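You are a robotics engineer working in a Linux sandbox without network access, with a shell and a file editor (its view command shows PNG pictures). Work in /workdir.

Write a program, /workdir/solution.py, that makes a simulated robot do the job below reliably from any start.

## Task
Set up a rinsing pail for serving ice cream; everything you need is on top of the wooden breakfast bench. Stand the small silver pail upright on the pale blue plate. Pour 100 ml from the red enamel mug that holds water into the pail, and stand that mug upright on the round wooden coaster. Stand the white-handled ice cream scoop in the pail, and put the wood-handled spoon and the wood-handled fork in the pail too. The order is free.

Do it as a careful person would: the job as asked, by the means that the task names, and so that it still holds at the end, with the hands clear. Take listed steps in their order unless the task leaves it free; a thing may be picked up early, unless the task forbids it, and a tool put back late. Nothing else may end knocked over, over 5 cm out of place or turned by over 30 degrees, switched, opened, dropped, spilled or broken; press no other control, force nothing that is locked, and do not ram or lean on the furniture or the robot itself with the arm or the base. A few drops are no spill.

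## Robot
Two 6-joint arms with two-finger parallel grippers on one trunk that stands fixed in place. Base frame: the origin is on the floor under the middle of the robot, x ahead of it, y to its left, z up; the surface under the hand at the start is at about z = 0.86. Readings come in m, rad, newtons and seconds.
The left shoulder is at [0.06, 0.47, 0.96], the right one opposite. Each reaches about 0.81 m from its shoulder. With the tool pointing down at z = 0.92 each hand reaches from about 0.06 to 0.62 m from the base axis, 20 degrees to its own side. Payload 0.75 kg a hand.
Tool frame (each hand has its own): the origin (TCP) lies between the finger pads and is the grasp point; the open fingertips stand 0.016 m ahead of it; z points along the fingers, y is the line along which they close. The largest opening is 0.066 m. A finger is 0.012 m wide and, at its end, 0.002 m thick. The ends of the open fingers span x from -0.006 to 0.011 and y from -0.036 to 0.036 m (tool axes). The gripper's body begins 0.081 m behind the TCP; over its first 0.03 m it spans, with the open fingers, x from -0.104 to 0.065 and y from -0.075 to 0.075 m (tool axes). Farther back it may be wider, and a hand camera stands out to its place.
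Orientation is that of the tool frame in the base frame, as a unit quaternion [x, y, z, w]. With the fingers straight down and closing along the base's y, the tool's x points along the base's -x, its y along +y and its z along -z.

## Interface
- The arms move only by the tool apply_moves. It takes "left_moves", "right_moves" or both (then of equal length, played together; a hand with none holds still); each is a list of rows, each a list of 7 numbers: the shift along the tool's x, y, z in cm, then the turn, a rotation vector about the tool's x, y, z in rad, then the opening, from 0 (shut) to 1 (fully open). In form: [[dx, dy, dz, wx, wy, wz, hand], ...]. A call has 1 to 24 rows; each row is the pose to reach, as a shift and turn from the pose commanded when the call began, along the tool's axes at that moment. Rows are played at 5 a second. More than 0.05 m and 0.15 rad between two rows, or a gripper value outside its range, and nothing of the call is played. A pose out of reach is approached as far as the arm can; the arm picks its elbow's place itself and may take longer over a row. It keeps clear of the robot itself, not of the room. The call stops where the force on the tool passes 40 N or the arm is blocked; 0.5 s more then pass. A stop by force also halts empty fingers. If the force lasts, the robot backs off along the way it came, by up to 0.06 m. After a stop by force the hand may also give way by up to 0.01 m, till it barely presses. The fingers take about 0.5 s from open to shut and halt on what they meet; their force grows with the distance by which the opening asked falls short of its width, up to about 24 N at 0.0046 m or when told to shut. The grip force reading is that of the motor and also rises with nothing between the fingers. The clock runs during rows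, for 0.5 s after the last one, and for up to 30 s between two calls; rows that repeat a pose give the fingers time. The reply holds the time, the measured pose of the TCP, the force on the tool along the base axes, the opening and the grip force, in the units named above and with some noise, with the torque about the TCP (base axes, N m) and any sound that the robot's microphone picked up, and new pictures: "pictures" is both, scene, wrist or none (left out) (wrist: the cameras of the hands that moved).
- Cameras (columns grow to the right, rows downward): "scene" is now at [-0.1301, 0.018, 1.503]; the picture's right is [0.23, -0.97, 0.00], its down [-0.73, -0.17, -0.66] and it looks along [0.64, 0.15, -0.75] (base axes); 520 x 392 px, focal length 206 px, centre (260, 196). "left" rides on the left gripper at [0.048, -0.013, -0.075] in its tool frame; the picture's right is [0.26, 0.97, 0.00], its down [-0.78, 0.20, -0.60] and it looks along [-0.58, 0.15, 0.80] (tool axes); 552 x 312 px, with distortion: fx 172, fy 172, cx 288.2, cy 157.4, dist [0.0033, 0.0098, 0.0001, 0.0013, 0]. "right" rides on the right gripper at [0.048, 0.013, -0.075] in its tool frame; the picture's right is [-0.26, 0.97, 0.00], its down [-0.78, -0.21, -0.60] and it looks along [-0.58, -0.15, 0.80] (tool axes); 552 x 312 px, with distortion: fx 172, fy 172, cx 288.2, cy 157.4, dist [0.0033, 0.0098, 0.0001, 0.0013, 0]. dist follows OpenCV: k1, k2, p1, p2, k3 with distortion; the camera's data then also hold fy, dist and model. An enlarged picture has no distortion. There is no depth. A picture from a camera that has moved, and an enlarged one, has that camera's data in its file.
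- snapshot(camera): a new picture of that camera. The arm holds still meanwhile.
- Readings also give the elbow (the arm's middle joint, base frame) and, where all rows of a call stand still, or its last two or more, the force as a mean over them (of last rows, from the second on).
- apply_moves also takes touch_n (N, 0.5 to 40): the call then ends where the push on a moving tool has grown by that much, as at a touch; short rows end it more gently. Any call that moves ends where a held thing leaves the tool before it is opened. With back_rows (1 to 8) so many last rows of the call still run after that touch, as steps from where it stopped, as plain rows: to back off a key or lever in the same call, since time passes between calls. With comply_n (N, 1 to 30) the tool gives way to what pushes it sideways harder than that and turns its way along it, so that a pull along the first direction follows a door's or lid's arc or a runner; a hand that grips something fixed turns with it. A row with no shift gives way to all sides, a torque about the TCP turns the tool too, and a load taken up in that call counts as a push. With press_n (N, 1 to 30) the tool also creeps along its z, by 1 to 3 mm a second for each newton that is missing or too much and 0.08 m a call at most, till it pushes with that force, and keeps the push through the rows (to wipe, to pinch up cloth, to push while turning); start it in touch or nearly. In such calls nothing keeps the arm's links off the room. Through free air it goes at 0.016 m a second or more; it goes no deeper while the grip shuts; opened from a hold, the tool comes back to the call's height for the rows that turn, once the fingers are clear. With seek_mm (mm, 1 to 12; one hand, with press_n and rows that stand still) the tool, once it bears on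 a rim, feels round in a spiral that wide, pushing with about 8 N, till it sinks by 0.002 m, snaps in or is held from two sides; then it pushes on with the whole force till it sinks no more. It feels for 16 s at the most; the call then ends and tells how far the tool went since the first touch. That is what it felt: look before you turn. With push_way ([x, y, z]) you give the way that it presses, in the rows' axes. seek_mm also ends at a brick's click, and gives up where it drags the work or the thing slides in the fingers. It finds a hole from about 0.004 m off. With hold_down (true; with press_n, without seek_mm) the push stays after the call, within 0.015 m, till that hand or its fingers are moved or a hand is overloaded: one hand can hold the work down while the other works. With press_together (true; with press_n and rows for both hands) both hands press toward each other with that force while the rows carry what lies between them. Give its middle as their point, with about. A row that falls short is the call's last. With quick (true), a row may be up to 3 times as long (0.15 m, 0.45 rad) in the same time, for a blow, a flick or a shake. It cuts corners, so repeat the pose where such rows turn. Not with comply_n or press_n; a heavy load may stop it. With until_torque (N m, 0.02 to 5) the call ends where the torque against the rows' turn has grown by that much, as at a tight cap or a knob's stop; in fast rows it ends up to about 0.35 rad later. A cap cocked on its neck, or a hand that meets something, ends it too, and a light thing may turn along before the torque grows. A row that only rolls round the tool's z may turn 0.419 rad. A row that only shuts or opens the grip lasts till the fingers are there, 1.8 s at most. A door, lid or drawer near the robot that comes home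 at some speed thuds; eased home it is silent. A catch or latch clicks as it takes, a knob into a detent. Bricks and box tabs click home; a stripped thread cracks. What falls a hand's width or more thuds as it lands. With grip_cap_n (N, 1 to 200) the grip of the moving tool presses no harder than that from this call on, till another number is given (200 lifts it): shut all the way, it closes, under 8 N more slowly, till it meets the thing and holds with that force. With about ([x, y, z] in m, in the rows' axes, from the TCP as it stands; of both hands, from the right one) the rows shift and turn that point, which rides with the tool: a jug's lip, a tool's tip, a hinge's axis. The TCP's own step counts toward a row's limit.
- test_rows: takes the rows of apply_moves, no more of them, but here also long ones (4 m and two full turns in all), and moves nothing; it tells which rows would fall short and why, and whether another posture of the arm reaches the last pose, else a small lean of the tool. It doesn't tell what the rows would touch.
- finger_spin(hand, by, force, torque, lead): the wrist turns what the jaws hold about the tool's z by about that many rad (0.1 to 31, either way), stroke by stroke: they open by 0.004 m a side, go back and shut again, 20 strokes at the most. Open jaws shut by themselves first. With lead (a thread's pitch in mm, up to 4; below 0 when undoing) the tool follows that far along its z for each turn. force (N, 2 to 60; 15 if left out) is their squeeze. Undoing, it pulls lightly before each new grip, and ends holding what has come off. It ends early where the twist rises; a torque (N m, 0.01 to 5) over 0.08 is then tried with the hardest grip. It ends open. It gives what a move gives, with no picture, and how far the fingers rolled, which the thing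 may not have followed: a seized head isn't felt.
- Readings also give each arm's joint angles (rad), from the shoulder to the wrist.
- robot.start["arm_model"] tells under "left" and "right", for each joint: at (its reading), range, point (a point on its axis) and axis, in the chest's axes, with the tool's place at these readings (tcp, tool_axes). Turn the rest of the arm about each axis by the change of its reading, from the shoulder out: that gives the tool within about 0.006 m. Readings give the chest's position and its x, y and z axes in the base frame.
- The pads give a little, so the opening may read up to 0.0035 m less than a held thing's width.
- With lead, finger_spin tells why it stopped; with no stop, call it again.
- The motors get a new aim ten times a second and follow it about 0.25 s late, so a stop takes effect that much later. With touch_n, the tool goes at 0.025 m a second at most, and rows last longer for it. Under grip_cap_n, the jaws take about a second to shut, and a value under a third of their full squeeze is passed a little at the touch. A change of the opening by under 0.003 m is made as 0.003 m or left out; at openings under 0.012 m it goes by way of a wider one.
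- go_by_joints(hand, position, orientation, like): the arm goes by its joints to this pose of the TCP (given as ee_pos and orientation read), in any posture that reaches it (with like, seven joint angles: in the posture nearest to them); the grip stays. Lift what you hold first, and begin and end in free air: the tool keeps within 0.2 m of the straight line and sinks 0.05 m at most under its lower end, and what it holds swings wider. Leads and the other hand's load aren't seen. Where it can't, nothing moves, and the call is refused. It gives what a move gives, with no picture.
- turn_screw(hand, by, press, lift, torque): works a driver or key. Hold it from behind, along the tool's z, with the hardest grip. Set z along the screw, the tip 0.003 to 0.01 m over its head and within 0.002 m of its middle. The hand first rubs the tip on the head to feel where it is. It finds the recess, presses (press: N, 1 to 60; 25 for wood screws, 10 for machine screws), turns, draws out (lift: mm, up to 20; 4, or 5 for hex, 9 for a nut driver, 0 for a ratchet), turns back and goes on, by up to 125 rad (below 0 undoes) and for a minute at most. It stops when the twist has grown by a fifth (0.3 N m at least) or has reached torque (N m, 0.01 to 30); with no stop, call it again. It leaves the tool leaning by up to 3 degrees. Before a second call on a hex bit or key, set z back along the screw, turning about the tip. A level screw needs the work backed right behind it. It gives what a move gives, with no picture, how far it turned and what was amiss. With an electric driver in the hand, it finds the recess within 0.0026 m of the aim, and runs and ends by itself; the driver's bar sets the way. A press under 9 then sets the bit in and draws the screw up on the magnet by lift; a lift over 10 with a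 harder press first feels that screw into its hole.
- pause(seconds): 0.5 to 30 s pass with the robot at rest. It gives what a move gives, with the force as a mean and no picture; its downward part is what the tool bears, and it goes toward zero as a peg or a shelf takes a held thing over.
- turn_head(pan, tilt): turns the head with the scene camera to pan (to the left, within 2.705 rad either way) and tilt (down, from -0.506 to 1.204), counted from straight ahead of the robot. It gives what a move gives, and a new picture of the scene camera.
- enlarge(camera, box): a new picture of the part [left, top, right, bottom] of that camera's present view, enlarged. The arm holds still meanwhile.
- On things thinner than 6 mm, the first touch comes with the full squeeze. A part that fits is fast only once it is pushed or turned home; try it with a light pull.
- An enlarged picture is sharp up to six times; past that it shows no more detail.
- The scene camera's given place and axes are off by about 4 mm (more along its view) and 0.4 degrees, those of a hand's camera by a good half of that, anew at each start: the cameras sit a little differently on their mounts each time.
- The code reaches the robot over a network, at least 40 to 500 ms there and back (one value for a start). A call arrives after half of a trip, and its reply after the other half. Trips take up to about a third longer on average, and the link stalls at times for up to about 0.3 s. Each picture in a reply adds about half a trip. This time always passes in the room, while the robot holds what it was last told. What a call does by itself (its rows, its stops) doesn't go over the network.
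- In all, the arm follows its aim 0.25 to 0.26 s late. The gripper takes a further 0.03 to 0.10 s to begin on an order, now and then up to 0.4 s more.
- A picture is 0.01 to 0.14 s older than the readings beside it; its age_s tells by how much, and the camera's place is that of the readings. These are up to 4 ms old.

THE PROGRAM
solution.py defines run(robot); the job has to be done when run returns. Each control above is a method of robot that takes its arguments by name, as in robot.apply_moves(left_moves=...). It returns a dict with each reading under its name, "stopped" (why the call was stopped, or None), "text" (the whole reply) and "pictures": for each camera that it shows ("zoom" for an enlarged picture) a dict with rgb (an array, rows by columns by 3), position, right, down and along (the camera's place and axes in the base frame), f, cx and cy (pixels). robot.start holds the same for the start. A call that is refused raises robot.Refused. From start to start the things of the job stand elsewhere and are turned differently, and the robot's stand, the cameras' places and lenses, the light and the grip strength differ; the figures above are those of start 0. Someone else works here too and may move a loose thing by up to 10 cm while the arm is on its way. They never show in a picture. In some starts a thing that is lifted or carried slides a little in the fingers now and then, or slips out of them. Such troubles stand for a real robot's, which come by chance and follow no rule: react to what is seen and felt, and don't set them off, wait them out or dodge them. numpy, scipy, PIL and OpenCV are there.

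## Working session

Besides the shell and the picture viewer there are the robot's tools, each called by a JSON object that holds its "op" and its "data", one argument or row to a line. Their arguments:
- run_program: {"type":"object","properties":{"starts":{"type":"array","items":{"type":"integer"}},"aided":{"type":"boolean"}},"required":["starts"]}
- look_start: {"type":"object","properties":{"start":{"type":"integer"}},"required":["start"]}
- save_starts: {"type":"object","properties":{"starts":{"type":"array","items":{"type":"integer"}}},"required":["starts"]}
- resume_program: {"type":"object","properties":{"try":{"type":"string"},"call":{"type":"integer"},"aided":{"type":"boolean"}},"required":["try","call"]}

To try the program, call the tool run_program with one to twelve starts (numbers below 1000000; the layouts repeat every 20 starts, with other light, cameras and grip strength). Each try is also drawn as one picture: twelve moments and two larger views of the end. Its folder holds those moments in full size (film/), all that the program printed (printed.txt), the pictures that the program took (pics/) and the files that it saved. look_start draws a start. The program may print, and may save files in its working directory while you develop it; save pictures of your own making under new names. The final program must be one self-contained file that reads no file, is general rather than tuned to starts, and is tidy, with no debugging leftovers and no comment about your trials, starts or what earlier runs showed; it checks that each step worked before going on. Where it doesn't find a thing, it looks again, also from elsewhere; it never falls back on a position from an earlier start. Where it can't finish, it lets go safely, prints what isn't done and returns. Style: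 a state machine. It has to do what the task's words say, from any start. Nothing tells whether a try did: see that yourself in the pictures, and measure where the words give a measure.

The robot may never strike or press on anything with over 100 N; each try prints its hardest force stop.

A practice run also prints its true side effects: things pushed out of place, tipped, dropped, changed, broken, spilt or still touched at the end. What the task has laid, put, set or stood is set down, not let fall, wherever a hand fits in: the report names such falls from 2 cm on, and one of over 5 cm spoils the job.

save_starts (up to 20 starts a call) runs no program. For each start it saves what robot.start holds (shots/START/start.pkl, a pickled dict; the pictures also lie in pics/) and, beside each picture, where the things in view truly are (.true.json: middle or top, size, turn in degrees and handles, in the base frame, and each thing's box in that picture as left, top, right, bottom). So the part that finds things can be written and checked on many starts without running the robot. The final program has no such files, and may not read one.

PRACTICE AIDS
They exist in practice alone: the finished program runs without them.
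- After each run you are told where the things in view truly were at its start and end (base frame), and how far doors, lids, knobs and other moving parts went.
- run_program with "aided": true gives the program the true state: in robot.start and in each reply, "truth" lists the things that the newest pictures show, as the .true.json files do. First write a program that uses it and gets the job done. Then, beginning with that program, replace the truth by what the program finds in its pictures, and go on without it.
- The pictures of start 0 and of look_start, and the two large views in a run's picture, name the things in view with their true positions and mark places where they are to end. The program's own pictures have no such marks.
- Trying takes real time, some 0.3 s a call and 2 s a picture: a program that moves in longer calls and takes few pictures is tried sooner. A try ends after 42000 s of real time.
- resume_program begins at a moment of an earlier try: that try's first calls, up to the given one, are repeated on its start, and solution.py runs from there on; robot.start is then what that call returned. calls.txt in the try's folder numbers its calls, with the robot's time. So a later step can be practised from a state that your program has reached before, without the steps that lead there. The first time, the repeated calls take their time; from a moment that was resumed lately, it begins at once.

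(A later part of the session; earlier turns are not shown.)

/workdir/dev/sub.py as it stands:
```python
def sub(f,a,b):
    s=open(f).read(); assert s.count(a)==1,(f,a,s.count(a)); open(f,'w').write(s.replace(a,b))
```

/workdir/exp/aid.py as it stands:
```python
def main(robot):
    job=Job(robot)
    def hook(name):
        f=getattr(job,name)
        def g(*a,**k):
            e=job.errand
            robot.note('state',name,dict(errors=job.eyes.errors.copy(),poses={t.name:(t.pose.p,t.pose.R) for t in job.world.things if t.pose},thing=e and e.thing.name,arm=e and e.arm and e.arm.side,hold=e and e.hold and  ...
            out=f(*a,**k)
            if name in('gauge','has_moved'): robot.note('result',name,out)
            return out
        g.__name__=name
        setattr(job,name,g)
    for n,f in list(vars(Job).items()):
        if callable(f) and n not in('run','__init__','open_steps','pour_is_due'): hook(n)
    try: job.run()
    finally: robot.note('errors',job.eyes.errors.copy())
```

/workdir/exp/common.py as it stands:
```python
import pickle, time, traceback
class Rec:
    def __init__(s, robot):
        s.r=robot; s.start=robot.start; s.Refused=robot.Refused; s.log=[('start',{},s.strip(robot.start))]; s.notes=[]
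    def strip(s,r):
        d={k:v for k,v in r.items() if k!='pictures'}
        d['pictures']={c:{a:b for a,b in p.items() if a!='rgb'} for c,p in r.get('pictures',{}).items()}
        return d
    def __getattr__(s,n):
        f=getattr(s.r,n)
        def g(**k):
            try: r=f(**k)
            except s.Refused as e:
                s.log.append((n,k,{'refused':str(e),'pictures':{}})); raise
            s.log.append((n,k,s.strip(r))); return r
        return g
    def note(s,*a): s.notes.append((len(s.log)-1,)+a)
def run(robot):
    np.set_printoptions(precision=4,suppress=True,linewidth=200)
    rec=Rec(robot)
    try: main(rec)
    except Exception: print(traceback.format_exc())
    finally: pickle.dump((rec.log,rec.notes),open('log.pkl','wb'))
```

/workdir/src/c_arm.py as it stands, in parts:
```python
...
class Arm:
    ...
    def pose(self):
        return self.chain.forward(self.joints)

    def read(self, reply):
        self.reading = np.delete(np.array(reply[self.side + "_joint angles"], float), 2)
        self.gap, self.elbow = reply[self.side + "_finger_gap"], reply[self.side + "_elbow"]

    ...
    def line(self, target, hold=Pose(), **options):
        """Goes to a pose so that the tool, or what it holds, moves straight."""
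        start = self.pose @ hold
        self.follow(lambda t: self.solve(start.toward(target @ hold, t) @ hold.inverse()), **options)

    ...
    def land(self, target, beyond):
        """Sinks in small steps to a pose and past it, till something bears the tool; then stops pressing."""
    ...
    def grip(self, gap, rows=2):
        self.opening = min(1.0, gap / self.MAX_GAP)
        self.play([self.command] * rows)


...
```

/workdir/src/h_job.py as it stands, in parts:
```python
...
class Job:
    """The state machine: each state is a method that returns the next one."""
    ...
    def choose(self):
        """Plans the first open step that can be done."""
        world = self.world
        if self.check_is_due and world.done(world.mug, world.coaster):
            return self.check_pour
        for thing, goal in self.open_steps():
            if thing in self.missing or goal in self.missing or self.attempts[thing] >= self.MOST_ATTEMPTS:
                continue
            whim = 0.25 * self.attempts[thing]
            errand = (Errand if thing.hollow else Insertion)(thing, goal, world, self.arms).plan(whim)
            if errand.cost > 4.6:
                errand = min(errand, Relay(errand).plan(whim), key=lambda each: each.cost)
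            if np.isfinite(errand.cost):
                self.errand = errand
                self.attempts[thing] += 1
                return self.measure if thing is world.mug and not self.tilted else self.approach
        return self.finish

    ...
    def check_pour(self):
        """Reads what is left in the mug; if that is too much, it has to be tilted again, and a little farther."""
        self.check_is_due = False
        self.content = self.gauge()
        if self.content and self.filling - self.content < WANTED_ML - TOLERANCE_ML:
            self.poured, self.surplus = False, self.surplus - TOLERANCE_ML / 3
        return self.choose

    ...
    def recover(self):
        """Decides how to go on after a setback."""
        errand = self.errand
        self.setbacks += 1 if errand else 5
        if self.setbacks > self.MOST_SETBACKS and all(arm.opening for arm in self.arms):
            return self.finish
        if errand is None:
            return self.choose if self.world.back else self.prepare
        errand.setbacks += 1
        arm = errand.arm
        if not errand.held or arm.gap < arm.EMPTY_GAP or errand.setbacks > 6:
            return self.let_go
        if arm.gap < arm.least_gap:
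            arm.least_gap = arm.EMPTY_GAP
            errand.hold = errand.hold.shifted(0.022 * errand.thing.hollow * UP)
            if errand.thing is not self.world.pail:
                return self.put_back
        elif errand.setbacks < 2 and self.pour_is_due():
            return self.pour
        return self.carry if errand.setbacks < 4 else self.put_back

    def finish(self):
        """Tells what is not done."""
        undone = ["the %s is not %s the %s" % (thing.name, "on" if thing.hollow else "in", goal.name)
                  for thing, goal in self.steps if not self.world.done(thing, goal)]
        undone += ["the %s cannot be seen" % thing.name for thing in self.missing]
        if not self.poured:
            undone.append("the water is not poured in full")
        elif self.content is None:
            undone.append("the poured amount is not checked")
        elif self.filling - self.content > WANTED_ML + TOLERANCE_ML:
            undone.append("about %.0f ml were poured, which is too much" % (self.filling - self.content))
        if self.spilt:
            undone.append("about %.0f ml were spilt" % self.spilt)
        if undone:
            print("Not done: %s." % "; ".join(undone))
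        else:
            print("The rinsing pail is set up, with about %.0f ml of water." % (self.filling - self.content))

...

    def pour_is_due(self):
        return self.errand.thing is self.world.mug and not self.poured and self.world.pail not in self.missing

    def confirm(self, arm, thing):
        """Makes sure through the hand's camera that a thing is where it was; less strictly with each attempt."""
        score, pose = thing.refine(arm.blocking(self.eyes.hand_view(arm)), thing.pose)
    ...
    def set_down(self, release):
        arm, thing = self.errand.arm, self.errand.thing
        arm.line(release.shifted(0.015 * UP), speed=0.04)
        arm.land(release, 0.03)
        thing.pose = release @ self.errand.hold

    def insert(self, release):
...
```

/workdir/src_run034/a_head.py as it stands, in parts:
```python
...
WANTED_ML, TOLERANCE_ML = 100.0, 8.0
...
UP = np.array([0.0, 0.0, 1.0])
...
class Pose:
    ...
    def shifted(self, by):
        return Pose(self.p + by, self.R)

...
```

```bash
cd /workdir && cat src/f_things.py src/c_arm.py
```

```text
# ---------------------------------------------------------------- the things of the job

class Thing:
    """Something to be found; cloud holds points on it, in its own frame.

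    score(view, poses, slack) tells how well poses match a picture, and enough is the least score that counts.
    A thing to be taken has grips(), its thickness between the fingers (wall) and their gap beforehand (opening).
    """

    name, hollow, inside, enough, pose = "", False, False, 0.0, None

    @property
    def points(self):
        return self.pose.map(self.cloud)

    def any_grips(self):
        """Its grips, and those that serve only to shift it."""
        return self.grips()

    def hiding(self, view):
        """The view without what this hides. A flat thing counts as nearer than it is, so that it hides its like."""
        share = 1.0 if self.hollow else 0.7
        return view.behind(view.pose.p + share * (self.points - view.pose.p), share * 0.004)

    def refine(self, view, pose):
        """The best match near a pose on the bench: its score and pose."""
        steps = np.array([0.001, 0.001, 0, 0, 0, 0.012])

        def score(guesses, slack):
            return self.score(view, nudge(pose, guesses * steps), slack) - 2e-4 * (guesses ** 2).sum(1)

        best, guess = search(score, np.zeros((1, 6)), steps > 0)
        return best, nudge(pose, guess * steps)


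class Round(Thing):
    """Its pose has the origin in the middle of its foot."""

    radius = foot_radius = height = 0.0

    def __init__(self):
        levels = np.linspace(0, self.height, int(self.height / 0.006) + 2)
        self.cloud = np.concatenate([ring(self.radius_at(z), int(1000 * self.radius), z) for z in levels])

    @property
    def middle(self):
        return self.pose.map(UP * self.height / 2)

    @property
    def top(self):
        return self.pose.map(UP * self.height)

    def radius_at(self, z):
        return self.foot_radius + (self.radius - self.foot_radius) * z / self.height

    def rim(self, view, poses):
        rim = poses.map(ring(self.radius, 60, self.height))
        return rim, outward(view, rim)

    def outline(self, view, poses):
        """Points down one side of the wall as it is seen, round the foot, and up the other side."""
        eye, run = poses.inverse().map([view.pose.p]), np.linspace(-1.85, 1.85, 36)
        spread = np.arccos(np.minimum(self.radius_at(eye[..., 2]) / apart(eye, 0), 0.9))
        z = self.height * np.maximum(np.abs(run) - 1, 0)[:, None]
        outline = poses.map(self.radius_at(z) * heading(bearing(eye) + spread * np.clip(run, -1, 1)) + z * UP)
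        return outline, outward(view, outline)

    def match(self, view, area, ground):
        """The best match of the thing standing in an area at the height ground(point): its score and pose."""
        tops = ring_candidates(view, BENCH_Z + self.height + 0.005 * self.hollow, self.radius, area)
        if self.hollow:
            tops = view.at_height(view.project(tops), ground(tops)[:, None] + self.height)
        poses = Pose(tops - self.height * UP)
        likely = np.argsort(-self.score(view, poses, 0.003))[:3]
        return max((self.refine(view, poses[i]) for i in likely), key=first)

    def rim_grips(self, sides, pitches, depth, radius):
        """Tool poses, in the thing's frame, that pinch its wall from above on these sides."""
        side, pitch, flip = combinations(sides, pitches, (0, math.pi)).T
        slope = (self.radius - self.foot_radius) / self.height
        rim = Pose(R=rot_z(side)) @ Pose([radius, 0, self.height], rot_y(math.pi + slope) @ rot_z(flip + math.pi / 2))
        return rim @ Pose(0.4 * depth * UP, rot_y(pitch)) @ Pose(np.outer(0.6 * depth / np.cos(pitch) - FINGERTIP, UP))


class Plate(Round):
    name, radius, foot_radius, height, enough = "plate", 0.1, 0.1, 0.013, 0.6

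    def score(self, view, poses, slack):
        rim, out = self.rim(view, poses)
        inside, outside = (view.at(view.colours.grey, rim + side * out) for side in (-0.005, 0.01))
        return seen_mean(view.sees(rim), edge(view, rim, slack * out) * inside * (1 - 0.7 * outside))


class Coaster(Round):
    name, radius, foot_radius, height, enough = "coaster", 0.042, 0.046, 0.009, 0.28

    def score(self, view, poses, slack):
        """A pale wooden face within dark bark."""
        light, (rim, out) = view.colours.light, self.rim(view, poses)
        bark, beside = view.at(light, rim + slack * out), view.at(light, rim + 0.009 * out - 0.004 * UP)
        fit = ramp(bark / view.at(light, rim - slack * out), 0.9, 0.35) * ramp(bark / beside, 1.0, 0.7)
        return seen_mean(view.sees(rim), fit * view.at(view.colours.wood, rim - 0.004 * out))


class Pail(Round):
    name, radius, foot_radius, height, enough = "pail", 0.0675, 0.054, 0.1, 0.5
    hollow, floor, opening, wall = True, 0.004, 0.036, 0.0035

    def score(self, view, poses, slack):
        """The rim round a grey inside, and from the side also the outline."""
        rim, outline = (seen_mean(view.sees(curve), edge(view, curve, slack * out))
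                        for curve, out in (self.rim(view, poses), self.outline(view, poses)))
        inside = poses.map(ring(0.8 * self.radius, 30, self.height))
        grey = seen_mean(view.sees(inside), view.at(view.colours.grey, inside))
        share = 0.3 * (apart(view.pose.p, poses.p[0]) > 3 * self.radius)
        return rim ** (1 - share) * outline ** share * ramp(grey, 0, 0.6)

    def grips(self):
        return self.rim_grips(all_round(16), np.linspace(-0.75, 0.75, 7), 0.028, 0.0635)


class Mug(Round):
    """Its x axis points to the handle."""

    name, radius, foot_radius, height, enough = "mug", 0.036, 0.036, 0.075, 0.5
    hollow, bore, floor, opening, wall = True, 0.034, 0.005, 0.03, 0.0035
    EXTRA_TILT = 0.052  # water clings to the lip, and the wrist trails its aim
    HANDLE = np.array([[0.036 + 0.034 * math.sin(a), 0, 0.04 + 0.021 * math.cos(a)] for a in np.linspace(0.2, 2.9, 16)])

    def __init__(self):
        super().__init__()
        self.body, self.cloud = self.cloud, np.r_[self.cloud, self.HANDLE + (0.005, 0, 0)]

    def score(self, view, poses, slack):
        """The metal bead along the rim, and red enamel below it."""
        red, (bead, out) = view.colours.red, self.rim(view, poses)
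        sides = [(bead + 0.0019 * side * out, (slack - 0.0006) * side * out) for side in (-1, 1)]
        fit = sum(edge(view, at, step) * (1 - view.at(red, at - step)) for at, step in sides) / 2
        wall = poses.map(ring(self.bore, 30, self.height - 0.013))
        return seen_mean(view.sees(bead), fit) * ramp(seen_mean(view.sees(wall), view.at(red, wall)), 0.1, 0.45)

    def match(self, view, area, ground):
        score, pose = super().match(view, area, ground)
        turned = pose @ Pose(R=rot_z(all_round(72)))
        handles, body = turned.map(self.HANDLE), pose.map(self.body)
        beside = view.behind((body + view.pose.p) / 2, 0.002).sees(handles)
        return score, turned[((view.at(view.colours.red, handles) - 0.5) * beside).sum(1).argmax()]

    def volume(self, depth):
        return 1e6 * math.pi * self.bore ** 2 * depth

    def water(self, view, pose):
        """The millilitres in the mug, from the water line on its far wall, or None if that is not seen."""
        levels = np.arange(0.006, self.height - 0.009, 0.0002)
        eye = pose.inverse().map(view.pose.p)
        foot = self.bore * heading(bearing(-eye) + np.linspace(-0.9, 0.9, 41))
        lines = foot + np.multiply.outer(levels[:, None] - foot @ pose.R[2] / pose.R[2, 2], UP)
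        at_rim = lines + (eye - lines) * (self.height - lines[..., 2:]) / (eye[2] - lines[..., 2:])
        shown = (view.sees(pose.map(lines)) & (apart(at_rim, 0) < self.bore - 0.003))[:-8]
        redness = view.at(view.colours.shade, pose.map(lines)) @ (1.0, -0.5, -0.5)
        step = (np.clip(redness[8:] - redness[:-8], -0.6, 0.6) * shown).sum(1) / (shown.sum(1) + 4)
        if step.max() < 0.1:
            return None
        near = np.clip(step - 0.6 * step.max(), 0, None) * (np.abs(np.arange(len(step)) - step.argmax()) < 10)
        return self.volume(np.average(levels[4:-4], weights=near) - self.floor)

    def tilt_keeping(self, millilitres):
        """The tilt at which just that much stays in the mug."""
        tilts, across = np.linspace(0.05, 1.55, 200), np.linspace(-1, 1, 201)
        depth = np.maximum(self.height - self.floor - np.outer(np.tan(tilts), self.bore * (1 + across)), 0)
        kept = self.volume(np.average(depth, axis=1, weights=np.sqrt(1 - across ** 2)))
        return np.interp(-millilitres, -kept, tilts) + self.EXTRA_TILT

    def grips(self):
        return self.rim_grips(np.radians([-90, -60, 60, 90]), [0], 0.022, 0.0343)


class Utensil(Thing):
    """A long thing. Its pose has the origin at the handle's end and x toward the working end."""

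    def __init__(self, name, sections, parts, wooden, holds, enough):
        self.name, self.wooden, self.holds, self.enough = name, wooden, holds, enough
        self.sections = np.array(sections) / 1000
        self.length, self.height = self.sections[-1, 0], 2 * self.section(0.07)[1]
        self.wall = 2 * self.section(holds[0])[0]
        self.opening = self.wall + 0.024
        self.along = np.arange(0.003, self.length - 0.002, 0.004)
        self.wide, self.thick = self.section(self.along)
        self.spine = np.outer(self.along, [1, 0, 0])
        self.part = np.searchsorted(parts, self.along)
        self.ends = np.outer([0, self.length] + [parts[0]] * wooden, [1, 0, 0])
        self.cloud = np.concatenate([np.c_[self.along, y * self.wide, z * self.thick] for y, z, _ in ring(1, 8)])

    @property
    def middle(self):
        return self.pose.map([self.length / 2, 0, 0])

    @property
    def inside(self):
        """Whether it leans in the pail."""
        return self.pose is not None and self.pose.R[2, 0] < -0.3

    def section(self, along):
        """Half the width and half the thickness, that far from the handle's end."""
        return [np.interp(along, self.sections[:, 0], column / 2) for column in self.sections[:, 1:].T]

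    def score(self, view, poses, slack, margin=1.2):
        """Outline and colour of handle, neck and working end; the worst of these parts counts most."""
        c, (x, y, z) = view.colours, poses.R.transpose(2, 0, 1)[:, :, None]
        spine, ends = poses.map(self.spine), poses.map(self.ends)
        across = unit(np.cross(x, spine - view.pose.p))
        half = across * np.hypot(self.wide * (across * y).sum(-1), self.thick * (across * z).sum(-1))[..., None]

        def colour(points):
            return np.where(self.wooden & (self.part == 0), view.at(c.brown, points), view.at(c.pale, points))

        left, right = (edge(view, spine + side * half, slack * across)
                       * (0.4 + 0.6 * colour(spine + side * (half - slack * across))) for side in (-1, 1))
        fit = np.sqrt(left * right) * (0.3 + 0.7 * np.maximum(colour(spine - 0.3 * half), colour(spine + 0.3 * half)))
        seen = view.sees(spine - margin * half) & view.sees(spine + margin * half)
        mean, weights = seen_mean(seen, fit), seen * (self.part == np.arange(3)[:, None, None])
        worst = (((fit * weights).sum(2) + mean) / (weights.sum(2) + 1)).min(0)
        ending = np.where(view.sees(ends), edge(view, ends, slack * x), 0.6).mean(1)
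        return (0.6 * mean + 0.4 * worst) * (0.8 + 0.2 * ending)

    def in_sight(self, view, poses):
        """For handle, neck and working end, from 0 to 1, whether enough of it is in sight to judge by."""
        seen = view.sees(poses.map(self.spine))
        return ramp(np.array([seen[:, self.part == part].mean(1) for part in range(3)]), 0.1, 0.55)

    def resting(self, level, ground):
        """Level poses at height 0, raised onto the ground and tipped so that the thing's middle lies lowest."""
        slopes, middle = np.linspace(-0.15, 0.15, 11), np.array([self.length / 2, 0, 0])
        heights = (ground(level.map(self.spine))[..., None, :] + np.outer(slopes, self.along - middle[0])).max(-1)
        lift = np.multiply.outer(heights.min(-1) + self.height / 2, UP)
        return level @ Pose(middle + lift, rot_y(slopes[heights.argmin(-1)])) @ Pose(-middle)

    def match(self, view, area, ground):
        """The best match of the thing lying in an area, with all its parts in sight: its score and pose."""
        c, grid, z = view.colours, Grid(*area, 0.003), BENCH_Z + self.height / 2
        pale = view.at(c.pale, grid.points(z))
        ridge = (blur(pale, 1) - blur(pale, 6)) * (pale > 0.5) * view.sees(grid.points(z))
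        necks = grid.place(*np.nonzero(ridge >= min(0.2, ridge.max())), z)[::2]
        neck = self.along[self.part == 1].mean()
        rough = sum(view.at(c.brown if self.wooden and not part else c.pale, necks[:, None] + ring(along - neck, 120))
                    for along, part in zip(self.along[2::4], self.part[2::4]))
        i, j = np.unravel_index(np.argsort(-rough, axis=None)[:3000], rough.shape)

        def lying(guess):
            return self.resting(Pose(guess * LEVEL, rot_z(guess[..., 2])) @ Pose([-neck, 0, 0]), ground)

        def score(guesses, slack):
            poses = lying(guesses)
            return self.score(view, poses, slack) * self.in_sight(view, poses).min(0)

        best, guess = search(score, np.c_[necks[i, :2], all_round(120)[j]], (0.001, 0.001, 0.012))
        return best, lying(guess)

    def handle_grips(self, holds, leans):
        """Tool poses, in the thing's frame, that pinch the handle with the fingertips just over the bench."""
        hold, lean, pitch, flip = combinations(holds, leans, np.linspace(-0.75, 0.75, 7), (0, math.pi)).T
        tips = np.c_[hold, 0 * hold, -0.4 * self.height + 0.006 * np.abs(np.sin(pitch)) + 0.01 * np.abs(lean)]
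        return Pose(tips, rot_x(lean) @ rot_y(math.pi + pitch) @ rot_z(flip)).backed(FINGERTIP)

    def grips(self):
        return self.handle_grips(self.holds, [0])

    def any_grips(self):
        return self.handle_grips((self.holds[0], 0.07), (-0.25, 0, 0.25))

    def leaning(self, pail, side, skew, out, up, air, roll=0.0):
        """Poses in the pail: the handle over a side of the rim, the tip that far out and skew rad from opposite.

        up raises the tip off the floor, and air the handle off the rim.
        """
        tips = np.multiply.outer(pail.floor + up, UP) - np.expand_dims(out, -1) * heading(side + skew)
        over = np.multiply.outer(pail.height + 0.7 * self.height + air, UP)
        down = unit(tips - pail.radius * heading(side) - over)
        turn = rot_z(bearing(down)) @ rot_y(-np.arcsin(down[..., 2])) @ rot_x(roll)
        return Pose(pail.pose.p + tips, turn) @ Pose([-self.length, 0, 0])

    def match_inside(self, view, pail):
        """The best match of the thing in the pail, leaning about the way it last did: its score and pose."""
        lean = bearing(-self.pose.R[:, 0])

        def score(guesses, slack):
            poses = self.leaning(pail, *guesses.T)
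            broadside = np.linalg.norm(np.cross(poses.R[..., 0], unit(pail.top - view.pose.p)), axis=-1)
            doubt = (guesses - (lean, 0, 0.047, 0, 0)) ** 2 @ (0.05, 0.01, 400, 100, 10)
            clear = ramp(broadside, 0, 0.6) * self.in_sight(view, poses)[0]
            return self.score(view, poses, slack, margin=0) * clear - doubt

        sides, skews = lean + np.linspace(-1.2, 1.2, 49), np.linspace(-1.4, 1.4, 15)
        guesses = combinations(sides, skews, [0.047], (0, 0.02), (0, 0.04))
        best, guess = search(score, guesses, (0.015, 0.04, 0.001, 0.002, 0.003))
        return best, self.leaning(pail, *guess)


def make_utensils():
    """Their shapes, as sections in mm: distance from the handle's end, width and thickness."""
    handle = [(0, 14, 8), (79, 14, 8), (81, 9, 2)]
    scoop = [(0, 12, 12), (7, 21, 21), (30, 24, 24), (70, 25, 25), (115, 14, 14), (143, 15, 15),
             (148, 32, 20), (157, 44, 28), (166, 48, 30), (175, 44, 28), (184, 32, 20), (190, 8, 6)]
    bowl = [(128, 9, 2), (132, 24, 4), (139, 36, 6), (148, 41, 8), (158, 36, 6), (165, 24, 4), (169, 6, 2)]
    tines = [(129, 9, 2), (131, 23, 2), (190, 23, 2)]
    return [Utensil("scoop", scoop, (0.08, 0.142), wooden=False, holds=(0.035, 0.05), enough=0.38),
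            Utensil("fork", handle + tines, (0.08, 0.13), wooden=True, holds=(0.022, 0.04), enough=0.44),
            Utensil("spoon", handle + bowl, (0.08, 0.128), wooden=True, holds=(0.018, 0.03), enough=0.44)]


# ---------------------------------------------------------------- moving

HAND_BOXES = [((-0.035, -0.075, -0.11), (0.035, 0.075, -0.081)), ((-0.035, -0.04, -0.23), (0.035, 0.04, -0.12)),
              ((-0.104, -0.025, -0.15), (-0.045, 0.025, -0.095)), ((0.04, -0.035, -0.13), (0.07, 0.035, -0.068))]
HAND_CORNERS = np.concatenate([combinations(*zip(*box)) for box in HAND_BOXES])


def hand_cloud(gap, fineness=1):
    """Points on fingers, rail, body and camera mounts, in the tool's frame."""
    back, x, y, side = combinations(np.linspace(0, 0.096, 13 * fineness), np.linspace(-1, 1, 2 * fineness + 1),
                                    np.linspace(0, 1, fineness + 1), (-1, 1)).T
    parts = [np.c_[x * (0.006 + np.minimum(0.014, (0.2 + 0.1 * x) * back)),
                   side * (gap / 2 + y * np.minimum(0.032, 0.002 + 0.55 * back)), FINGERTIP - back]]
    for low, high in HAND_BOXES:
        box = combinations(*(np.linspace(a, b, fineness * round((b - a) / 0.018) + 1) for a, b in zip(low, high)))
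        parts.append(box[((box == low) | (box == high)).any(1)])
    return np.concatenate(parts)


class Arm:
    """Moves one arm in true coordinates, making up for its joints' offsets and friction."""

    PARK = np.array([-1.35, -0.17, 1.28, 0.0, 2.03, 0.0])
    MAX_GAP, EMPTY_GAP = 0.066, 0.0012

    def __init__(self, robot, side):
        self.robot, self.side = robot, side
        self.chain = self.nominal = Chain(side)
        self.offsets, self.lead, self.trim = np.zeros((3, 6))
        self.loaded, self.least_gap = False, -1.0
        self.read(robot.start)
        self.command = self.nominal.forward(self.reading)
        self.opening = min(1.0, self.gap / self.MAX_GAP)

    @property
    def joints(self):
        return self.reading + self.offsets

    @property
    def pose(self):
        return self.chain.forward(self.joints)

    def read(self, reply):
        self.reading = np.delete(np.array(reply[self.side + "_joint angles"], float), 2)
        self.gap, self.elbow = reply[self.side + "_finger_gap"], reply[self.side + "_elbow"]

    def blocking(self, view):
        """The view with this arm blocking the sight."""
        links = np.linspace(self.elbow, [self.chain.shoulder, self.pose.backed(Chain.HAND).p], 12).reshape(-1, 3)
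        return view.behind(self.pose.map(hand_cloud(self.gap, 3)), 0.0045).behind(links, 0.045)

    def wait(self, seconds):
        self.read(self.robot.pause(seconds=seconds))

    def solve(self, pose):
        joints = self.chain.inverse(pose)
        if self.chain.room(joints).min() < -0.02:
            raise Setback("a pose is out of the %s arm's reach" % self.side)
        return joints

    def jump(self, joints):
        """Lets the robot go to a posture by itself, which also fixes the commanded pose anew."""
        target = self.nominal.forward(joints - self.offsets)
        reply = self.robot.go_by_joints(
            hand=self.side, position=target.p.tolist(), like=np.insert(joints, 2, 0.0).tolist(),
            orientation=Rotation.from_matrix(target.R).as_quat().tolist())
        self.read(reply)
        self.lead, self.trim = np.zeros((2, 6))
        self.command = self.nominal.forward(self.reading) if reply["stopped"] else target
        if reply["stopped"]:
            raise Setback(reply["stopped"])

    def play(self, poses):
        """Plays one call of commanded poses, and checks that it ran through and that the grip still holds."""
        steps = [self.command.inverse() @ pose for pose in poses]
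        rows = [np.r_[100 * step.p, rotvec(step.R), self.opening].tolist() for step in steps]
        reply = self.robot.apply_moves(**{self.side + "_moves": rows})
        self.read(reply)
        if reply["stopped"] or "as far as the arm can" in reply["text"]:
            measured = self.nominal.forward(self.reading)
            way = [a.toward(b, t) for a, b in zip([self.command] + poses, poses) for t in np.linspace(0, 1, 9)]
            on_way = min(way, key=lambda pose: pose.gap(measured) @ (1.0, 0.1))
            self.command = on_way if "on the row's line" in reply["text"] else measured
            raise Setback(reply["stopped"] or "the %s arm fell short" % self.side)
        self.command = poses[-1]
        if self.gap < self.least_gap:
            raise Setback("the %s hand is losing its hold" % self.side)

    def lead_limits(self, joints):
        """How far past its aim each joint has to be sent when it turns down, and when it turns up."""
        reach = Chain.UPPER * math.sin(joints[1] + Chain.CRANK) + Chain.FORE * math.sin(joints[1] + joints[2])
        sag = self.loaded * np.array([0, 0.01, 0.004, 0, 0, 0])
        return ([-0.004, -0.005 - 0.08 * reach, -0.017, -0.005, -0.004, -0.004] - sag,
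                [0.003, -0.002, 0.0, 0.004, 0.007, 0.004] - sag / 2)

    def follow(self, curve, speed=0.15, turn=0.5):
        """Follows curve(t), true joints for t from 0 to 1, easing in and out."""
        times = np.linspace(0, 1, 61)
        poses = self.chain.forward(curve(times))
        rows = np.r_[0, np.cumsum(5 * (poses[:-1].gap(poses[1:]) / (speed, turn)).max(1) + 1e-6)]
        calls = math.ceil(rows[-1] / 21)
        count = math.ceil(rows[-1] / calls) + 2
        pace = np.minimum(np.minimum(np.arange(1, count + 1), np.arange(count, 0, -1)), 3)
        for call in range(calls):
            path = curve(np.interp((call + np.r_[0, np.cumsum(pace)] / pace.sum()) / calls * rows[-1], rows, times))
            commands = []
            for joints, step in zip(path[1:], np.diff(path, axis=0)):
                self.lead = np.clip(self.lead + np.clip(12 * step, -0.02, 0.02), *self.lead_limits(joints))
                self.trim = self.trim * math.exp(-np.abs(step).max() / 0.2)
                commands.append(self.nominal.forward(joints - self.offsets + self.lead + self.trim))
            self.play(commands)

    def line(self, target, hold=Pose(), **options):
        """Goes to a pose so that the tool, or what it holds, moves straight."""
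        start = self.pose @ hold
        self.follow(lambda t: self.solve(start.toward(target @ hold, t) @ hold.inverse()), **options)

    def swing(self, joints, arch=0.0, **options):
        self.follow(functools.partial(arched, self.joints, joints, arch), **options)

    def settle(self, target, within=0.003):
        """Works off what the soft joints have left of the way to a pose in free air."""
        for attempt in range(3):
            if np.all(self.pose.gap(target) < (within, 8 * within)):
                return
            self.trim = np.clip(self.trim + 0.4 * attempt * (self.solve(target) - self.joints), -0.03, 0.03)
            self.line(target)

    def land(self, target, beyond):
        """Sinks in small steps to a pose and past it, till something bears the tool; then stops pressing."""
        for height in np.arange(self.pose.p[2] - target.p[2] - 0.003, -beyond, -0.003):
            self.line(target.shifted(height * UP), speed=0.03)
            above = self.pose.p[2] - target.p[2]
            if above - height > 0.005:
                self.play([self.command.shifted((above - height + 0.002) * UP)])
                break

    def grip(self, gap, rows=2):
        self.opening = min(1.0, gap / self.MAX_GAP)
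        self.play([self.command] * rows)


def arched(start, end, arch, t):
    """Postures between two others, with the shoulder raised by up to arch rad on the way."""
    return start + np.outer(t, end - start) - np.outer(np.sin(math.pi * t), [0, arch, 0, 0, 0, 0])
```

```bash
cd /workdir && cat src/g_plan.py; sed -n 1,40p src/a_head.py; cat exp/dropmug.py; cat exp/final_run.py; ls; ls runs 2>/dev/null | tail
```

```text
# ---------------------------------------------------------------- planning

class Space:
    """What is in the way of a hand and its load."""

    def __init__(self, things, back):
        self.tree = cKDTree(np.concatenate([thing.points for thing in things] + [np.zeros((1, 3))]))
        self.back = back

    def clearance(self, points):
        """How near points come to a thing of the job, up to 4 cm."""
        return np.minimum(self.tree.query(points, distance_upper_bound=0.04)[0], 0.04).min(-1)

    def intrusion(self, points):
        """How deep points reach among the other things, which stand behind those of the job."""
        return np.clip(np.minimum(points[..., 0] - self.back, BENCH_Z + 0.11 - points[..., 2]), 0, None).max(-1)

    def cost(self, points, least=0.003):
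        clearance = self.clearance(points)
        return np.where(clearance < least, np.inf, 0.008 / (clearance + 1e-6)) + 30 * self.intrusion(points)


def strain(arm, *poses):
    """The cost of taking poses in turn: high near the arm's limits, endless beyond them or too near the bench."""
    joints = np.array([arm.chain.inverse(pose) for pose in poses])
    room = np.min([arm.chain.room(q) for q in joints], 0)
    smooth = (np.abs(np.diff(joints, axis=0)) < 0.9).all((0, -1))
    lowest = np.min([pose.map(HAND_CORNERS)[..., 2] for pose in poses], (0, -1))
    cost = 0.15 / np.clip(room, 0.06, 0.5) + 25 * np.maximum(Chain.EASY_ELBOW - joints[..., 2].min(0), 0) ** 2
    return np.where((room > 0.06) & smooth & (lowest > BENCH_Z + 0.03), cost, np.inf)


def turning(arm, start, end, limit):
    most = np.abs(arm.chain.inverse(end) - arm.chain.inverse(start)).max(-1)
    return np.where(most < limit, 0.15 * most, np.inf)


def feasible(poses, costs):
    """The poses whose cost is not endless, but at least one, and their costs."""
    keep = np.argsort(costs)[:max(1, np.isfinite(costs).sum())]
    return poses[keep], costs[keep]


def cheapest(rough, extra):
    """The least of rough[i] + extra(i) and its index; extra is never negative, and asked for only where needed."""
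    best = np.inf, 0
    for i in np.argsort(rough)[:200]:
        if rough[i] >= best[0]:
            break
        best = min(best, (rough[i] + extra(i), i), key=first)
    return best


class Errand:
    """Standing a vessel on its goal: which arm does it, how it holds the thing, and where it lets go."""

    HOVER, RISE, SLANT = 0.065, 0.03, 0.0

    def __init__(self, thing, goal, world, arms):
        self.thing, self.goal, self.world, self.arms = thing, goal, world, arms
        self.arm, self.hold, self.cost = None, None, np.inf
        self.held, self.setbacks = False, 0
        self.hand, self.grips = hand_cloud(thing.opening), thing.grips()
        self.limit = 2.7 if thing.hollow else np.inf

    @property
    def grasp(self):
        return self.thing.pose @ self.hold.inverse()

    def hover(self, tool):
        return tool.backed(self.HOVER) if self.thing.hollow else tool.shifted(self.HOVER * UP)

    def entry(self, places):
        """From where, counted from a place, the thing is lowered to it."""
        return self.RISE * UP - self.SLANT * LEVEL * places.R[..., 0]

    def candidates(self):
        """Poses in which the thing may be left, and their own costs."""
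        return Pose(self.goal.top, rot_z(all_round(24))), np.zeros(24)

    def obstacles(self):
        return self.world.space(self.thing, self.goal)

    def places(self):
        """The candidates that nothing blocks, and their costs."""
        poses, costs = self.candidates()
        sweep = [poses.shifted(share * self.entry(poses)).map(self.thing.cloud[::3])
                 for share in np.arange(0, 1, 0.015 / self.RISE)]
        return feasible(poses, costs + 2 * self.obstacles().cost(np.concatenate(sweep, 1)))

    def taking(self, arm, grasps, space, enough=np.inf):
        """The costs of taking the thing with these tool poses; those that are above enough may fall short."""
        costs = strain(arm, self.hover(grasps), grasps, grasps.shifted(0.04 * UP))
        costs += 2 * (1 + grasps.R[:, 2, 2]) ** 2 + 15 * grasps.R[:, 2, 1] ** 2
        likely = costs < enough
        hands = [pose[likely].map(self.hand) for pose in (grasps, self.hover(grasps))]
        costs[likely] += space.cost(np.concatenate(hands, 1))
        return costs

    def leaving(self, arm, hold, start, places, space):
        """The least cost of letting go of the thing at one of the places, and the tool's pose for it."""
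        poses, costs = places
        tools = poses @ hold.inverse()
        costs = costs + strain(arm, tools.shifted(self.entry(poses)), tools, tools.backed(0.05))
        costs += turning(arm, start, tools, self.limit) if start else 0
        cost, i = cheapest(costs, lambda j: space.cost(tools[j].map(self.hand), 0.006))
        return cost, tools[i]

    def release(self):
        """The tool's pose for letting go of the thing as it is held now; after setbacks, another than the best."""
        poses, costs = self.places()
        places = poses, costs + self.setbacks * np.random.random(len(costs))
        cost, tool = self.leaving(self.arm, self.hold, self.arm.pose, places, self.world.space(self.thing))
        if cost == np.inf:
            raise Setback("there is no way to set the %s down" % self.thing.name)
        return tool

    def plan(self, whim):
        """Chooses arm and hold, the more at random the greater whim is."""
        space, places = self.world.space(self.thing), self.places()
        grasps, holds = self.thing.pose @ self.grips, self.grips.inverse()
        costs = np.concatenate([self.taking(arm, grasps, space) for arm in self.arms])
        choices = [(arm, holds[i], grasps[i]) for arm in self.arms for i in range(len(holds.p))]
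        self.cost, k = cheapest(costs + whim * np.random.random(len(costs)),
                                lambda j: self.leaving(*choices[j], places, space)[0])
        self.arm, self.hold, _ = choices[k]
        return self


class Insertion(Errand):
    """Leaning a utensil in the pail nearly as it will rest. Skewed alike, all three reach the floor past each other."""

    RISE, SLANT = 0.125, 0.06
    SEATS = {"scoop": (1.0, 0.9), "fork": (5.2, 0.9)}  # side and skew that leave room for those that follow

    def candidates(self):
        thing, pail = self.thing, self.goal
        side, skew, up, roll, air = combinations(all_round(24), np.linspace(-0.9, 0.9, 5), (0, 0.01, 0.02),
                                                 all_round(8), (0.012, 0.06, 0.15) if thing.wooden else [0.012]).T
        poses = thing.leaning(pail, side, skew, 0.046 - 0.45 * thing.wide.max() + 0.1 * up, 0.008 + up, air, roll)
        best_side, best_skew = self.SEATS.get(thing.name, (side, skew))
        off_seat = np.hypot(apart(heading(side), heading(best_side)), skew - best_skew)
        return poses, ramp(off_seat, 0.1, 0.8) + 40 * up + 5 * air + 0.2 * np.sin(roll) ** 2

    def obstacles(self):
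        return self.world.space(self.thing, self.goal, self.world.plate)


class Relay(Errand):
    """Setting a thing down elsewhere on the bench, so that its own errand becomes easier."""

    def __init__(self, errand):
        super().__init__(errand.thing, errand.goal, errand.world, errand.arms)
        thing, world = self.thing, self.world
        x, y, yaw = combinations(np.linspace(world.front, world.back - 0.05, 7), np.arange(-0.32, 0.5, 0.04),
                                 all_round(12)).T
        poses = Pose(np.c_[x, y, 0 * x + BENCH_Z], rot_z(yaw))
        poses = poses[world.ground(poses.p) == BENCH_Z]
        if not thing.hollow:
            poses = poses @ Pose([-thing.holds[0], 0, thing.height / 2])
        points, space = poses.map(thing.cloud[::3]), self.obstacles()
        within = np.all((points[..., 0] > world.front - 0.02) & (points[..., 0] < world.back - 0.025), 1)
        poses, _ = feasible(poses, np.where(within & (space.clearance(points) > 0.015), 0, np.inf))
        costs, places, grips = np.full(len(poses.p), np.inf), errand.places(), errand.grips
        for arm, i in itertools.product(self.arms, range(len(grips.p))):
            leaving = errand.leaving(arm, grips[i].inverse(), None, places, space)[0]
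            if leaving < costs.min() + 1:
                costs = np.minimum(costs, leaving + errand.taking(arm, poses @ grips[i], space, costs - leaving))
        self.stations, self.grips = feasible(poses, costs), thing.any_grips()

    def candidates(self):
        return self.stations

    def obstacles(self):
        return self.world.space(self.thing)


class Pour:
    """Tilting the held mug over the pail, about the lip that lies opposite the fingers."""

    TILTS = np.linspace(0, 1.58, 12)
    SHORT, HEIGHT, RUN_UP, LIFT = 0.014, 0.038, 0.09, 0.03

    def __init__(self, errand, pail):
        self.errand, self.mug, self.pail = errand, errand.thing, pail
        arm, sides = errand.arm, all_round(24)
        tools = [self.tool(np.full(len(sides), tilt), sides) for tilt in self.TILTS]
        costs = strain(arm, *tools) + turning(arm, arm.pose, tools[0], errand.limit)
        if not np.isfinite(costs.min()):
            raise Setback("there is no way to tilt the mug over the pail")
        self.side = sides[costs.argmin()]

    def tool(self, tilt, side):
        """The tool's pose; the mug starts off nearer to the shoulder, and is over the pail before the water runs."""
        hand, top = self.errand.hold.inverse(), self.pail.top
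        homeward = unit((self.errand.arm.chain.shoulder - top) * LEVEL)
        run_up = np.multiply.outer(self.RUN_UP * ramp(tilt, 0.6, 0), homeward)
        height = np.multiply.outer(self.HEIGHT + self.LIFT * ramp(tilt, 0.68, 0.3), UP)
        middle = Pose(top - self.SHORT * heading(side) + run_up + height, rot_z(side) @ rot_y(tilt))
        return middle @ Pose(-UP * self.mug.height / 2, rot_z(math.pi - bearing(hand.p))) @ hand

    def run(self, brim, last):
        """Tilts until the water is at the brim, then briskly on so that it does not dribble, and back."""
        arm = self.errand.arm
        for start, end, turn in ((0, brim, 0.3), (brim, last, 0.35), (last, 0, 0.4)):
            arm.follow(lambda t: arm.solve(self.tool(start + t * (end - start), self.side)), turn=turn)
            if end == last:
                arm.wait(2)
"""Sets up a rinsing pail: pail on the plate, 100 ml into it, mug on the coaster, utensils into the pail.

Job, at the end of this file, is the state machine. Lengths are in m and angles in rad, in the robot's base frame.
"""

import collections
import copy
import functools
import itertools
import math

import cv2
import numpy as np
from scipy.optimize import least_squares
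from scipy.spatial import cKDTree
from scipy.spatial.transform import Rotation

BENCH_Z = 0.86
WANTED_ML, TOLERANCE_ML = 100.0, 8.0
FINGERTIP = 0.016
UP = np.array([0.0, 0.0, 1.0])
LEVEL = np.array([1.0, 1.0, 0.0])


# ---------------------------------------------------------------- geometry

def unit(v):
    return v / np.linalg.norm(v, axis=-1, keepdims=True)


def rot(vector):
    return Rotation.from_rotvec(vector).as_matrix()


def rotvec(matrix):
    return Rotation.from_matrix(matrix).as_rotvec()


def rot_x(angle):
    return rot(np.multiply.outer(angle, [1.0, 0.0, 0.0]))
_pour=Job.pour; _n=[0]
def pour(self):
    _n[0]+=1
    if _n[0]==1 and abs(self.world.mug.pose.p[1]-.341)<.012 and abs(self.world.mug.pose.p[0]-.375)<.012 and abs(self.world.coaster.pose.p[1]-.503)<.015:
        arm=self.errand.arm; arm.line(arm.pose.shifted(.05*UP),speed=.07); arm.grip(.02); arm.grip(0,3)
    return _pour(self)
Job.pour=pour


def run(robot):
    Job(robot).run()
__pycache__
dev
exp
pics
runs
shots
solution.py
src
src_run028
src_run031
src_run034
start0
034_start2019
035_start2006
035_start2010
035_start2016
036_start2010
037_start1106
037_start1121
037_start1137
037_start2006
037_start2010
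```

```bash
cd /workdir && cat > /tmp/e1.py <<'EOF'
exec(open('dev/sub.py').read())
sub('src/f_things.py','''    name, hollow, inside, enough, pose = "", False, False, 0.0, None
''','''    name, enough, pose = "", 0.0, None
    hollow = inside = fallen = False
''')
f='src/h_job.py'
sub(f,'''return self.measure if thing is world.mug and not self.tilted else self.approach''',
 '''return self.measure if thing is world.mug and not (self.tilted or thing.fallen) else self.approach''')
sub(f,'''        if self.content and self.filling - self.content < WANTED_ML - TOLERANCE_ML:''',
 '''        if self.content and self.content > max(self.filling - WANTED_ML, 0) + TOLERANCE_ML:''')
sub(f,'''        if not errand.held or arm.gap < arm.EMPTY_GAP or errand.setbacks > 6:
            return self.let_go
''','''        if not errand.held or arm.gap < arm.EMPTY_GAP or errand.setbacks > 6:
            errand.thing.fallen |= errand.held
            return self.let_go
''')
sub(f,'''        elif self.filling - self.content > WANTED_ML + TOLERANCE_ML:
            undone.append("about %.0f ml were poured, which is too much" % (self.filling - self.content))
''','''        elif abs(self.filling - self.content - WANTED_ML) > TOLERANCE_ML:
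            undone.append("about %.0f ml have left the mug, not %.0f" % (self.filling - self.content, WANTED_ML))
''')
sub(f,'''    def pour_is_due(self):
        return self.errand.thing is self.world.mug and not self.poured and self.world.pail not in self.missing
''','''    def pour_is_due(self):
        """A mug that has fallen may have lost water and may lean: it first goes to the coaster, to be read there."""
        mug = self.world.mug
        return self.errand.thing is mug and not (self.poured or mug.fallen or self.world.pail in self.missing)
''')
sub(f,'''        arm.land(release, 0.03)
        thing.pose = release @ self.errand.hold
''','''        arm.land(release, 0.03)
        thing.pose, thing.fallen = release @ self.errand.hold, False
''')
EOF
python3 /tmp/e1.py && cat dev/mk.sh && cat runs/037_start2010/printed.txt | head -30 && cat runs/034_start2010/printed.txt | head
```

```text
#!/bin/bash
# usage: mk.sh files...  -> solution.py
cd /workdir; cat "$@" > solution.py; python3 -m py_compile solution.py
Setback in pour: stopped in row 6 (left hand): the held thing left the tool; the commanded pose is now the measured one
The rinsing pail is set up, with about 99 ml of water.
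Setback in approach: the mug has been moved
Setback in pour: stopped in row 7 (left hand): the held thing left the tool; the commanded pose is now the measured one
The rinsing pail is set up, with about 102 ml of water.
```

```bash
cd /workdir && cat > exp/dropmug.py <<'EOF'
_pour=Job.pour; _n=[0]
def pour(self):
    _n[0]+=1
    if _n[0]==1:
        arm=self.errand.arm; arm.line(arm.pose.shifted(.02*UP),speed=.07); arm.grip(.02); arm.grip(0,3)
    return _pour(self)
Job.pour=pour
EOF
cat exp/drop.py; dev/mk.sh src/*.py exp/dropmug.py exp/common.py exp/aid.py && echo ok
```

```text
# practice: let things go on the way, to try the recovery
_bear=Job.bear; _init=Job.__init__
def init(s,robot):
    _init(s,robot); s.steps=[x for x in s.steps if x[0].name!='mug']; s.poured=True; s.dropped=collections.Counter()
    s.rng=np.random.default_rng(int(1e6*abs(robot.start['left_ee_pos'][0]+robot.start['pictures']['scene']['f'])))
def bear(s,target):
    e=s.errand; t=e.thing; arm=e.arm
    if s.dropped[t]<1 and type(e) is not Relay:
        s.dropped[t]+=1
        if t.hollow:
            _bear(s,Pose(arm.pose.p*LEVEL+target.p*UP,arm.pose.R).toward(target,s.rng.uniform(.25,.55)))
        else:
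            tip=(target@e.hold).map(t.ends[1]); side=bearing(arm.pose.p-e.goal.top)+s.rng.uniform(-.4,.4)
            try: _bear(s,target.shifted((e.goal.top+s.rng.uniform(.085,.11)*heading(side)-tip)*LEVEL-.07*UP))
            except Setback: pass
        arm.least_gap,keep=-1,arm.least_gap
        arm.grip(t.opening); arm.least_gap=keep; arm.grip(0,3)
    _bear(s,target)
Job.__init__=init; Job.bear=bear
ok
```

{"op": "run_program", "data": {
  "starts": [2010,1124,1103],
  "aided": true
}}

```text
start 2010: the program ran to its end; ended at 571 s after 298 calls; force stops 0; side effects: spilled 16 ml or g; something was spilt; picture: runs/038_start2010/film.png
truly, at the start (base frame, m): ice pail middle [0.38, -0.03, 0.91], turned 90.0 degrees; dessert plate middle [0.34, 0.15, 0.866], turned 90.0 degrees; enamel camping mug middle [0.373, 0.321, 0.897], turned -94.0 degrees; birch coaster middle [0.39, 0.503, 0.864], turned -84.0 degrees; ice cream scoop middle [0.286, 0.413, 0.873], turned 87.0 degrees; wood-handled spoon middle [0.243, -0.103, 0.864], turned 58.0 degrees; wood-handled fork middle [0.295, -0.185, 0.864], turned -101.0 degrees; enamel water jug middle [0.523, -0.43, 0.945], turned -150.0 degrees; halved orange middle [0.508, 0.295, 0.892], turned -150.0 degrees; halved orange middle [0.508, 0.205, 0.892], turned 170.0 degrees; walnut middle [0.488, 0.432, 0.881], turned 130.0 degrees; walnut middle [0.518, 0.416, 0.881], turned -20.0 degrees; batter jug middle [0.533, -0.668, 0.92], turned -110.0 degrees; walnut middle [0.516, 0.451, 0.881], turned 80.0 degrees; small cutting board middle [0.55, 0.25, 0.867], turned 90.0 degrees; walnut middle [0.549, 0.433, 0.881], turned -170.0 degrees
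truly, at the end (base frame, m): ice pail middle [0.333, 0.143, 0.923], turned 68.0 degrees; dessert plate middle [0.34, 0.15, 0.866], turned 90.0 degrees; enamel camping mug middle [0.403, 0.492, 0.906], turned -36.0 degrees; birch coaster middle [0.391, 0.505, 0.864], turned -85.0 degrees; ice cream scoop middle [0.354, 0.164, 0.949], turned -99.0 degrees; wood-handled spoon middle [0.336, 0.133, 0.944], turned 88.0 degrees; wood-handled fork middle [0.348, 0.126, 0.942], turned -145.0 degrees
truly, parts that move: coffee brewer switch turns from 0 (shut) to 50 (open) degrees: -0 at the start, -0 to -0 on the way, -0 at the end; waffle iron switch turns from 0 (shut) to 50 (open) degrees: -0 at the start, -0 to -0 on the way, -0 at the end; breakfast bench third top drawer slides from 0 (shut) to 710 (open) mm: 0 at the start, 0 to 0 on the way, 0 at the end; coffee mill crank turns from 0 (shut) to 360 (open) degrees: 0 at the start, 0 to 0 on the way, 0 at the end
Setback in pour: the left hand is losing its hold
Not done: about 14 ml were spilt.

start 1124: the program ran to its end; ended at 599 s after 342 calls; force stops 0; side effects: spilled 35 ml or g; something was spilt; picture: runs/038_start1124/film.png
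truly, at the start (base frame, m): ice pail middle [0.38, 0.02, 0.91], turned 90.0 degrees; dessert plate middle [0.34, 0.2, 0.866], turned 90.0 degrees; enamel camping mug middle [0.368, 0.408, 0.897], turned -64.0 degrees; birch coaster middle [0.361, 0.622, 0.864], turned 75.0 degrees; ice cream scoop middle [0.255, 0.466, 0.873], turned -86.0 degrees; wood-handled spoon middle [0.218, 0.002, 0.864], turned 2.0 degrees; wood-handled fork middle [0.271, -0.147, 0.864], turned -82.0 degrees; enamel water jug middle [0.523, -0.38, 0.945], turned -150.0 degrees; halved orange middle [0.508, 0.345, 0.892], turned -150.0 degrees; halved orange middle [0.508, 0.255, 0.892], turned 170.0 degrees; batter jug middle [0.533, -0.618, 0.92], turned -110.0 degrees; walnut middle [0.488, 0.482, 0.881], turned 130.0 degrees; small cutting board middle [0.55, 0.3, 0.867], turned 90.0 degrees; walnut middle [0.518, 0.466, 0.881], turned -20.0 degrees; walnut middle [0.516, 0.501, 0.881], turned 80.0 degrees; halved orange middle [0.593, 0.345, 0.892], turned 130.0 degrees
truly, at the end (base frame, m): ice pail middle [0.342, 0.206, 0.923], turned 140.0 degrees; dessert plate middle [0.34, 0.2, 0.866], turned 90.0 degrees; enamel camping mug middle [0.344, 0.617, 0.906], turned -164.0 degrees; birch coaster middle [0.361, 0.622, 0.864], turned 74.0 degrees; ice cream scoop middle [0.361, 0.226, 0.948], turned -100.0 degrees; wood-handled spoon middle [0.327, 0.234, 0.942], turned 123.0 degrees; wood-handled fork middle [0.337, 0.184, 0.944], turned 4.0 degrees
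truly, parts that move: breakfast bench third top drawer slides from 0 (shut) to 710 (open) mm: 0 at the start, 0 to 0 on the way, 0 at the end; coffee mill crank turns from 0 (shut) to 360 (open) degrees: 0 at the start, 0 to 0 on the way, 0 at the end
Setback in approach: the pail has been moved
Setback in pour: the left hand is losing its hold
Setback in take: the fingers have missed the scoop
Not done: the poured amount is not checked; about 33 ml were spilt.

start 1103: the program ran to its end; ended at 584 s after 304 calls; force stops 0; side effects: none; picture: runs/038_start1103/film.png
truly, at the start (base frame, m): ice pail middle [0.43, -0.08, 0.91], turned 90.0 degrees; dessert plate middle [0.39, 0.1, 0.866], turned 90.0 degrees; enamel camping mug middle [0.43, 0.298, 0.897], turned 90.0 degrees; birch coaster middle [0.434, 0.498, 0.864], turned -70.0 degrees; ice cream scoop middle [0.298, 0.314, 0.873], turned 108.0 degrees; wood-handled spoon middle [0.301, -0.308, 0.864], turned 154.0 degrees; wood-handled fork middle [0.336, -0.145, 0.864], turned 90.0 degrees; halved orange middle [0.558, 0.155, 0.892], turned 170.0 degrees; halved orange middle [0.558, 0.245, 0.892], turned -150.0 degrees; stoneware mug middle [0.561, -0.025, 0.905], turned -120.0 degrees; coffee bean jar middle [0.57, -0.15, 0.903], turned -90.0 degrees; walnut middle [0.538, 0.382, 0.881], turned 130.0 degrees; small cutting board middle [0.6, 0.2, 0.867], turned 90.0 degrees; walnut middle [0.568, 0.366, 0.881], turned -20.0 degrees; halved orange middle [0.643, 0.155, 0.892], turned 90.0 degrees; halved orange middle [0.643, 0.245, 0.892], turned 130.0 degrees
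truly, at the end (base frame, m): ice pail middle [0.394, 0.102, 0.923], turned 120.0 degrees; dessert plate middle [0.39, 0.1, 0.866], turned 90.0 degrees; enamel camping mug middle [0.412, 0.487, 0.906], turned -144.0 degrees; birch coaster middle [0.436, 0.499, 0.864], turned -69.0 degrees; ice cream scoop middle [0.418, 0.123, 0.951], turned -98.0 degrees; wood-handled spoon middle [0.39, 0.09, 0.935], turned -167.0 degrees; wood-handled fork middle [0.414, 0.091, 0.944], turned 73.0 degrees
truly, parts that move: breakfast bench third top drawer slides from 0 (shut) to 710 (open) mm: 0 at the start, 0 to 0 on the way, 0 at the end; coffee mill crank turns from 0 (shut) to 360 (open) degrees: 0 at the start, 0 to 0 on the way, 0 at the end
Setback in pour: the left hand is losing its hold
The rinsing pail is set up, with about 101 ml of water.
```

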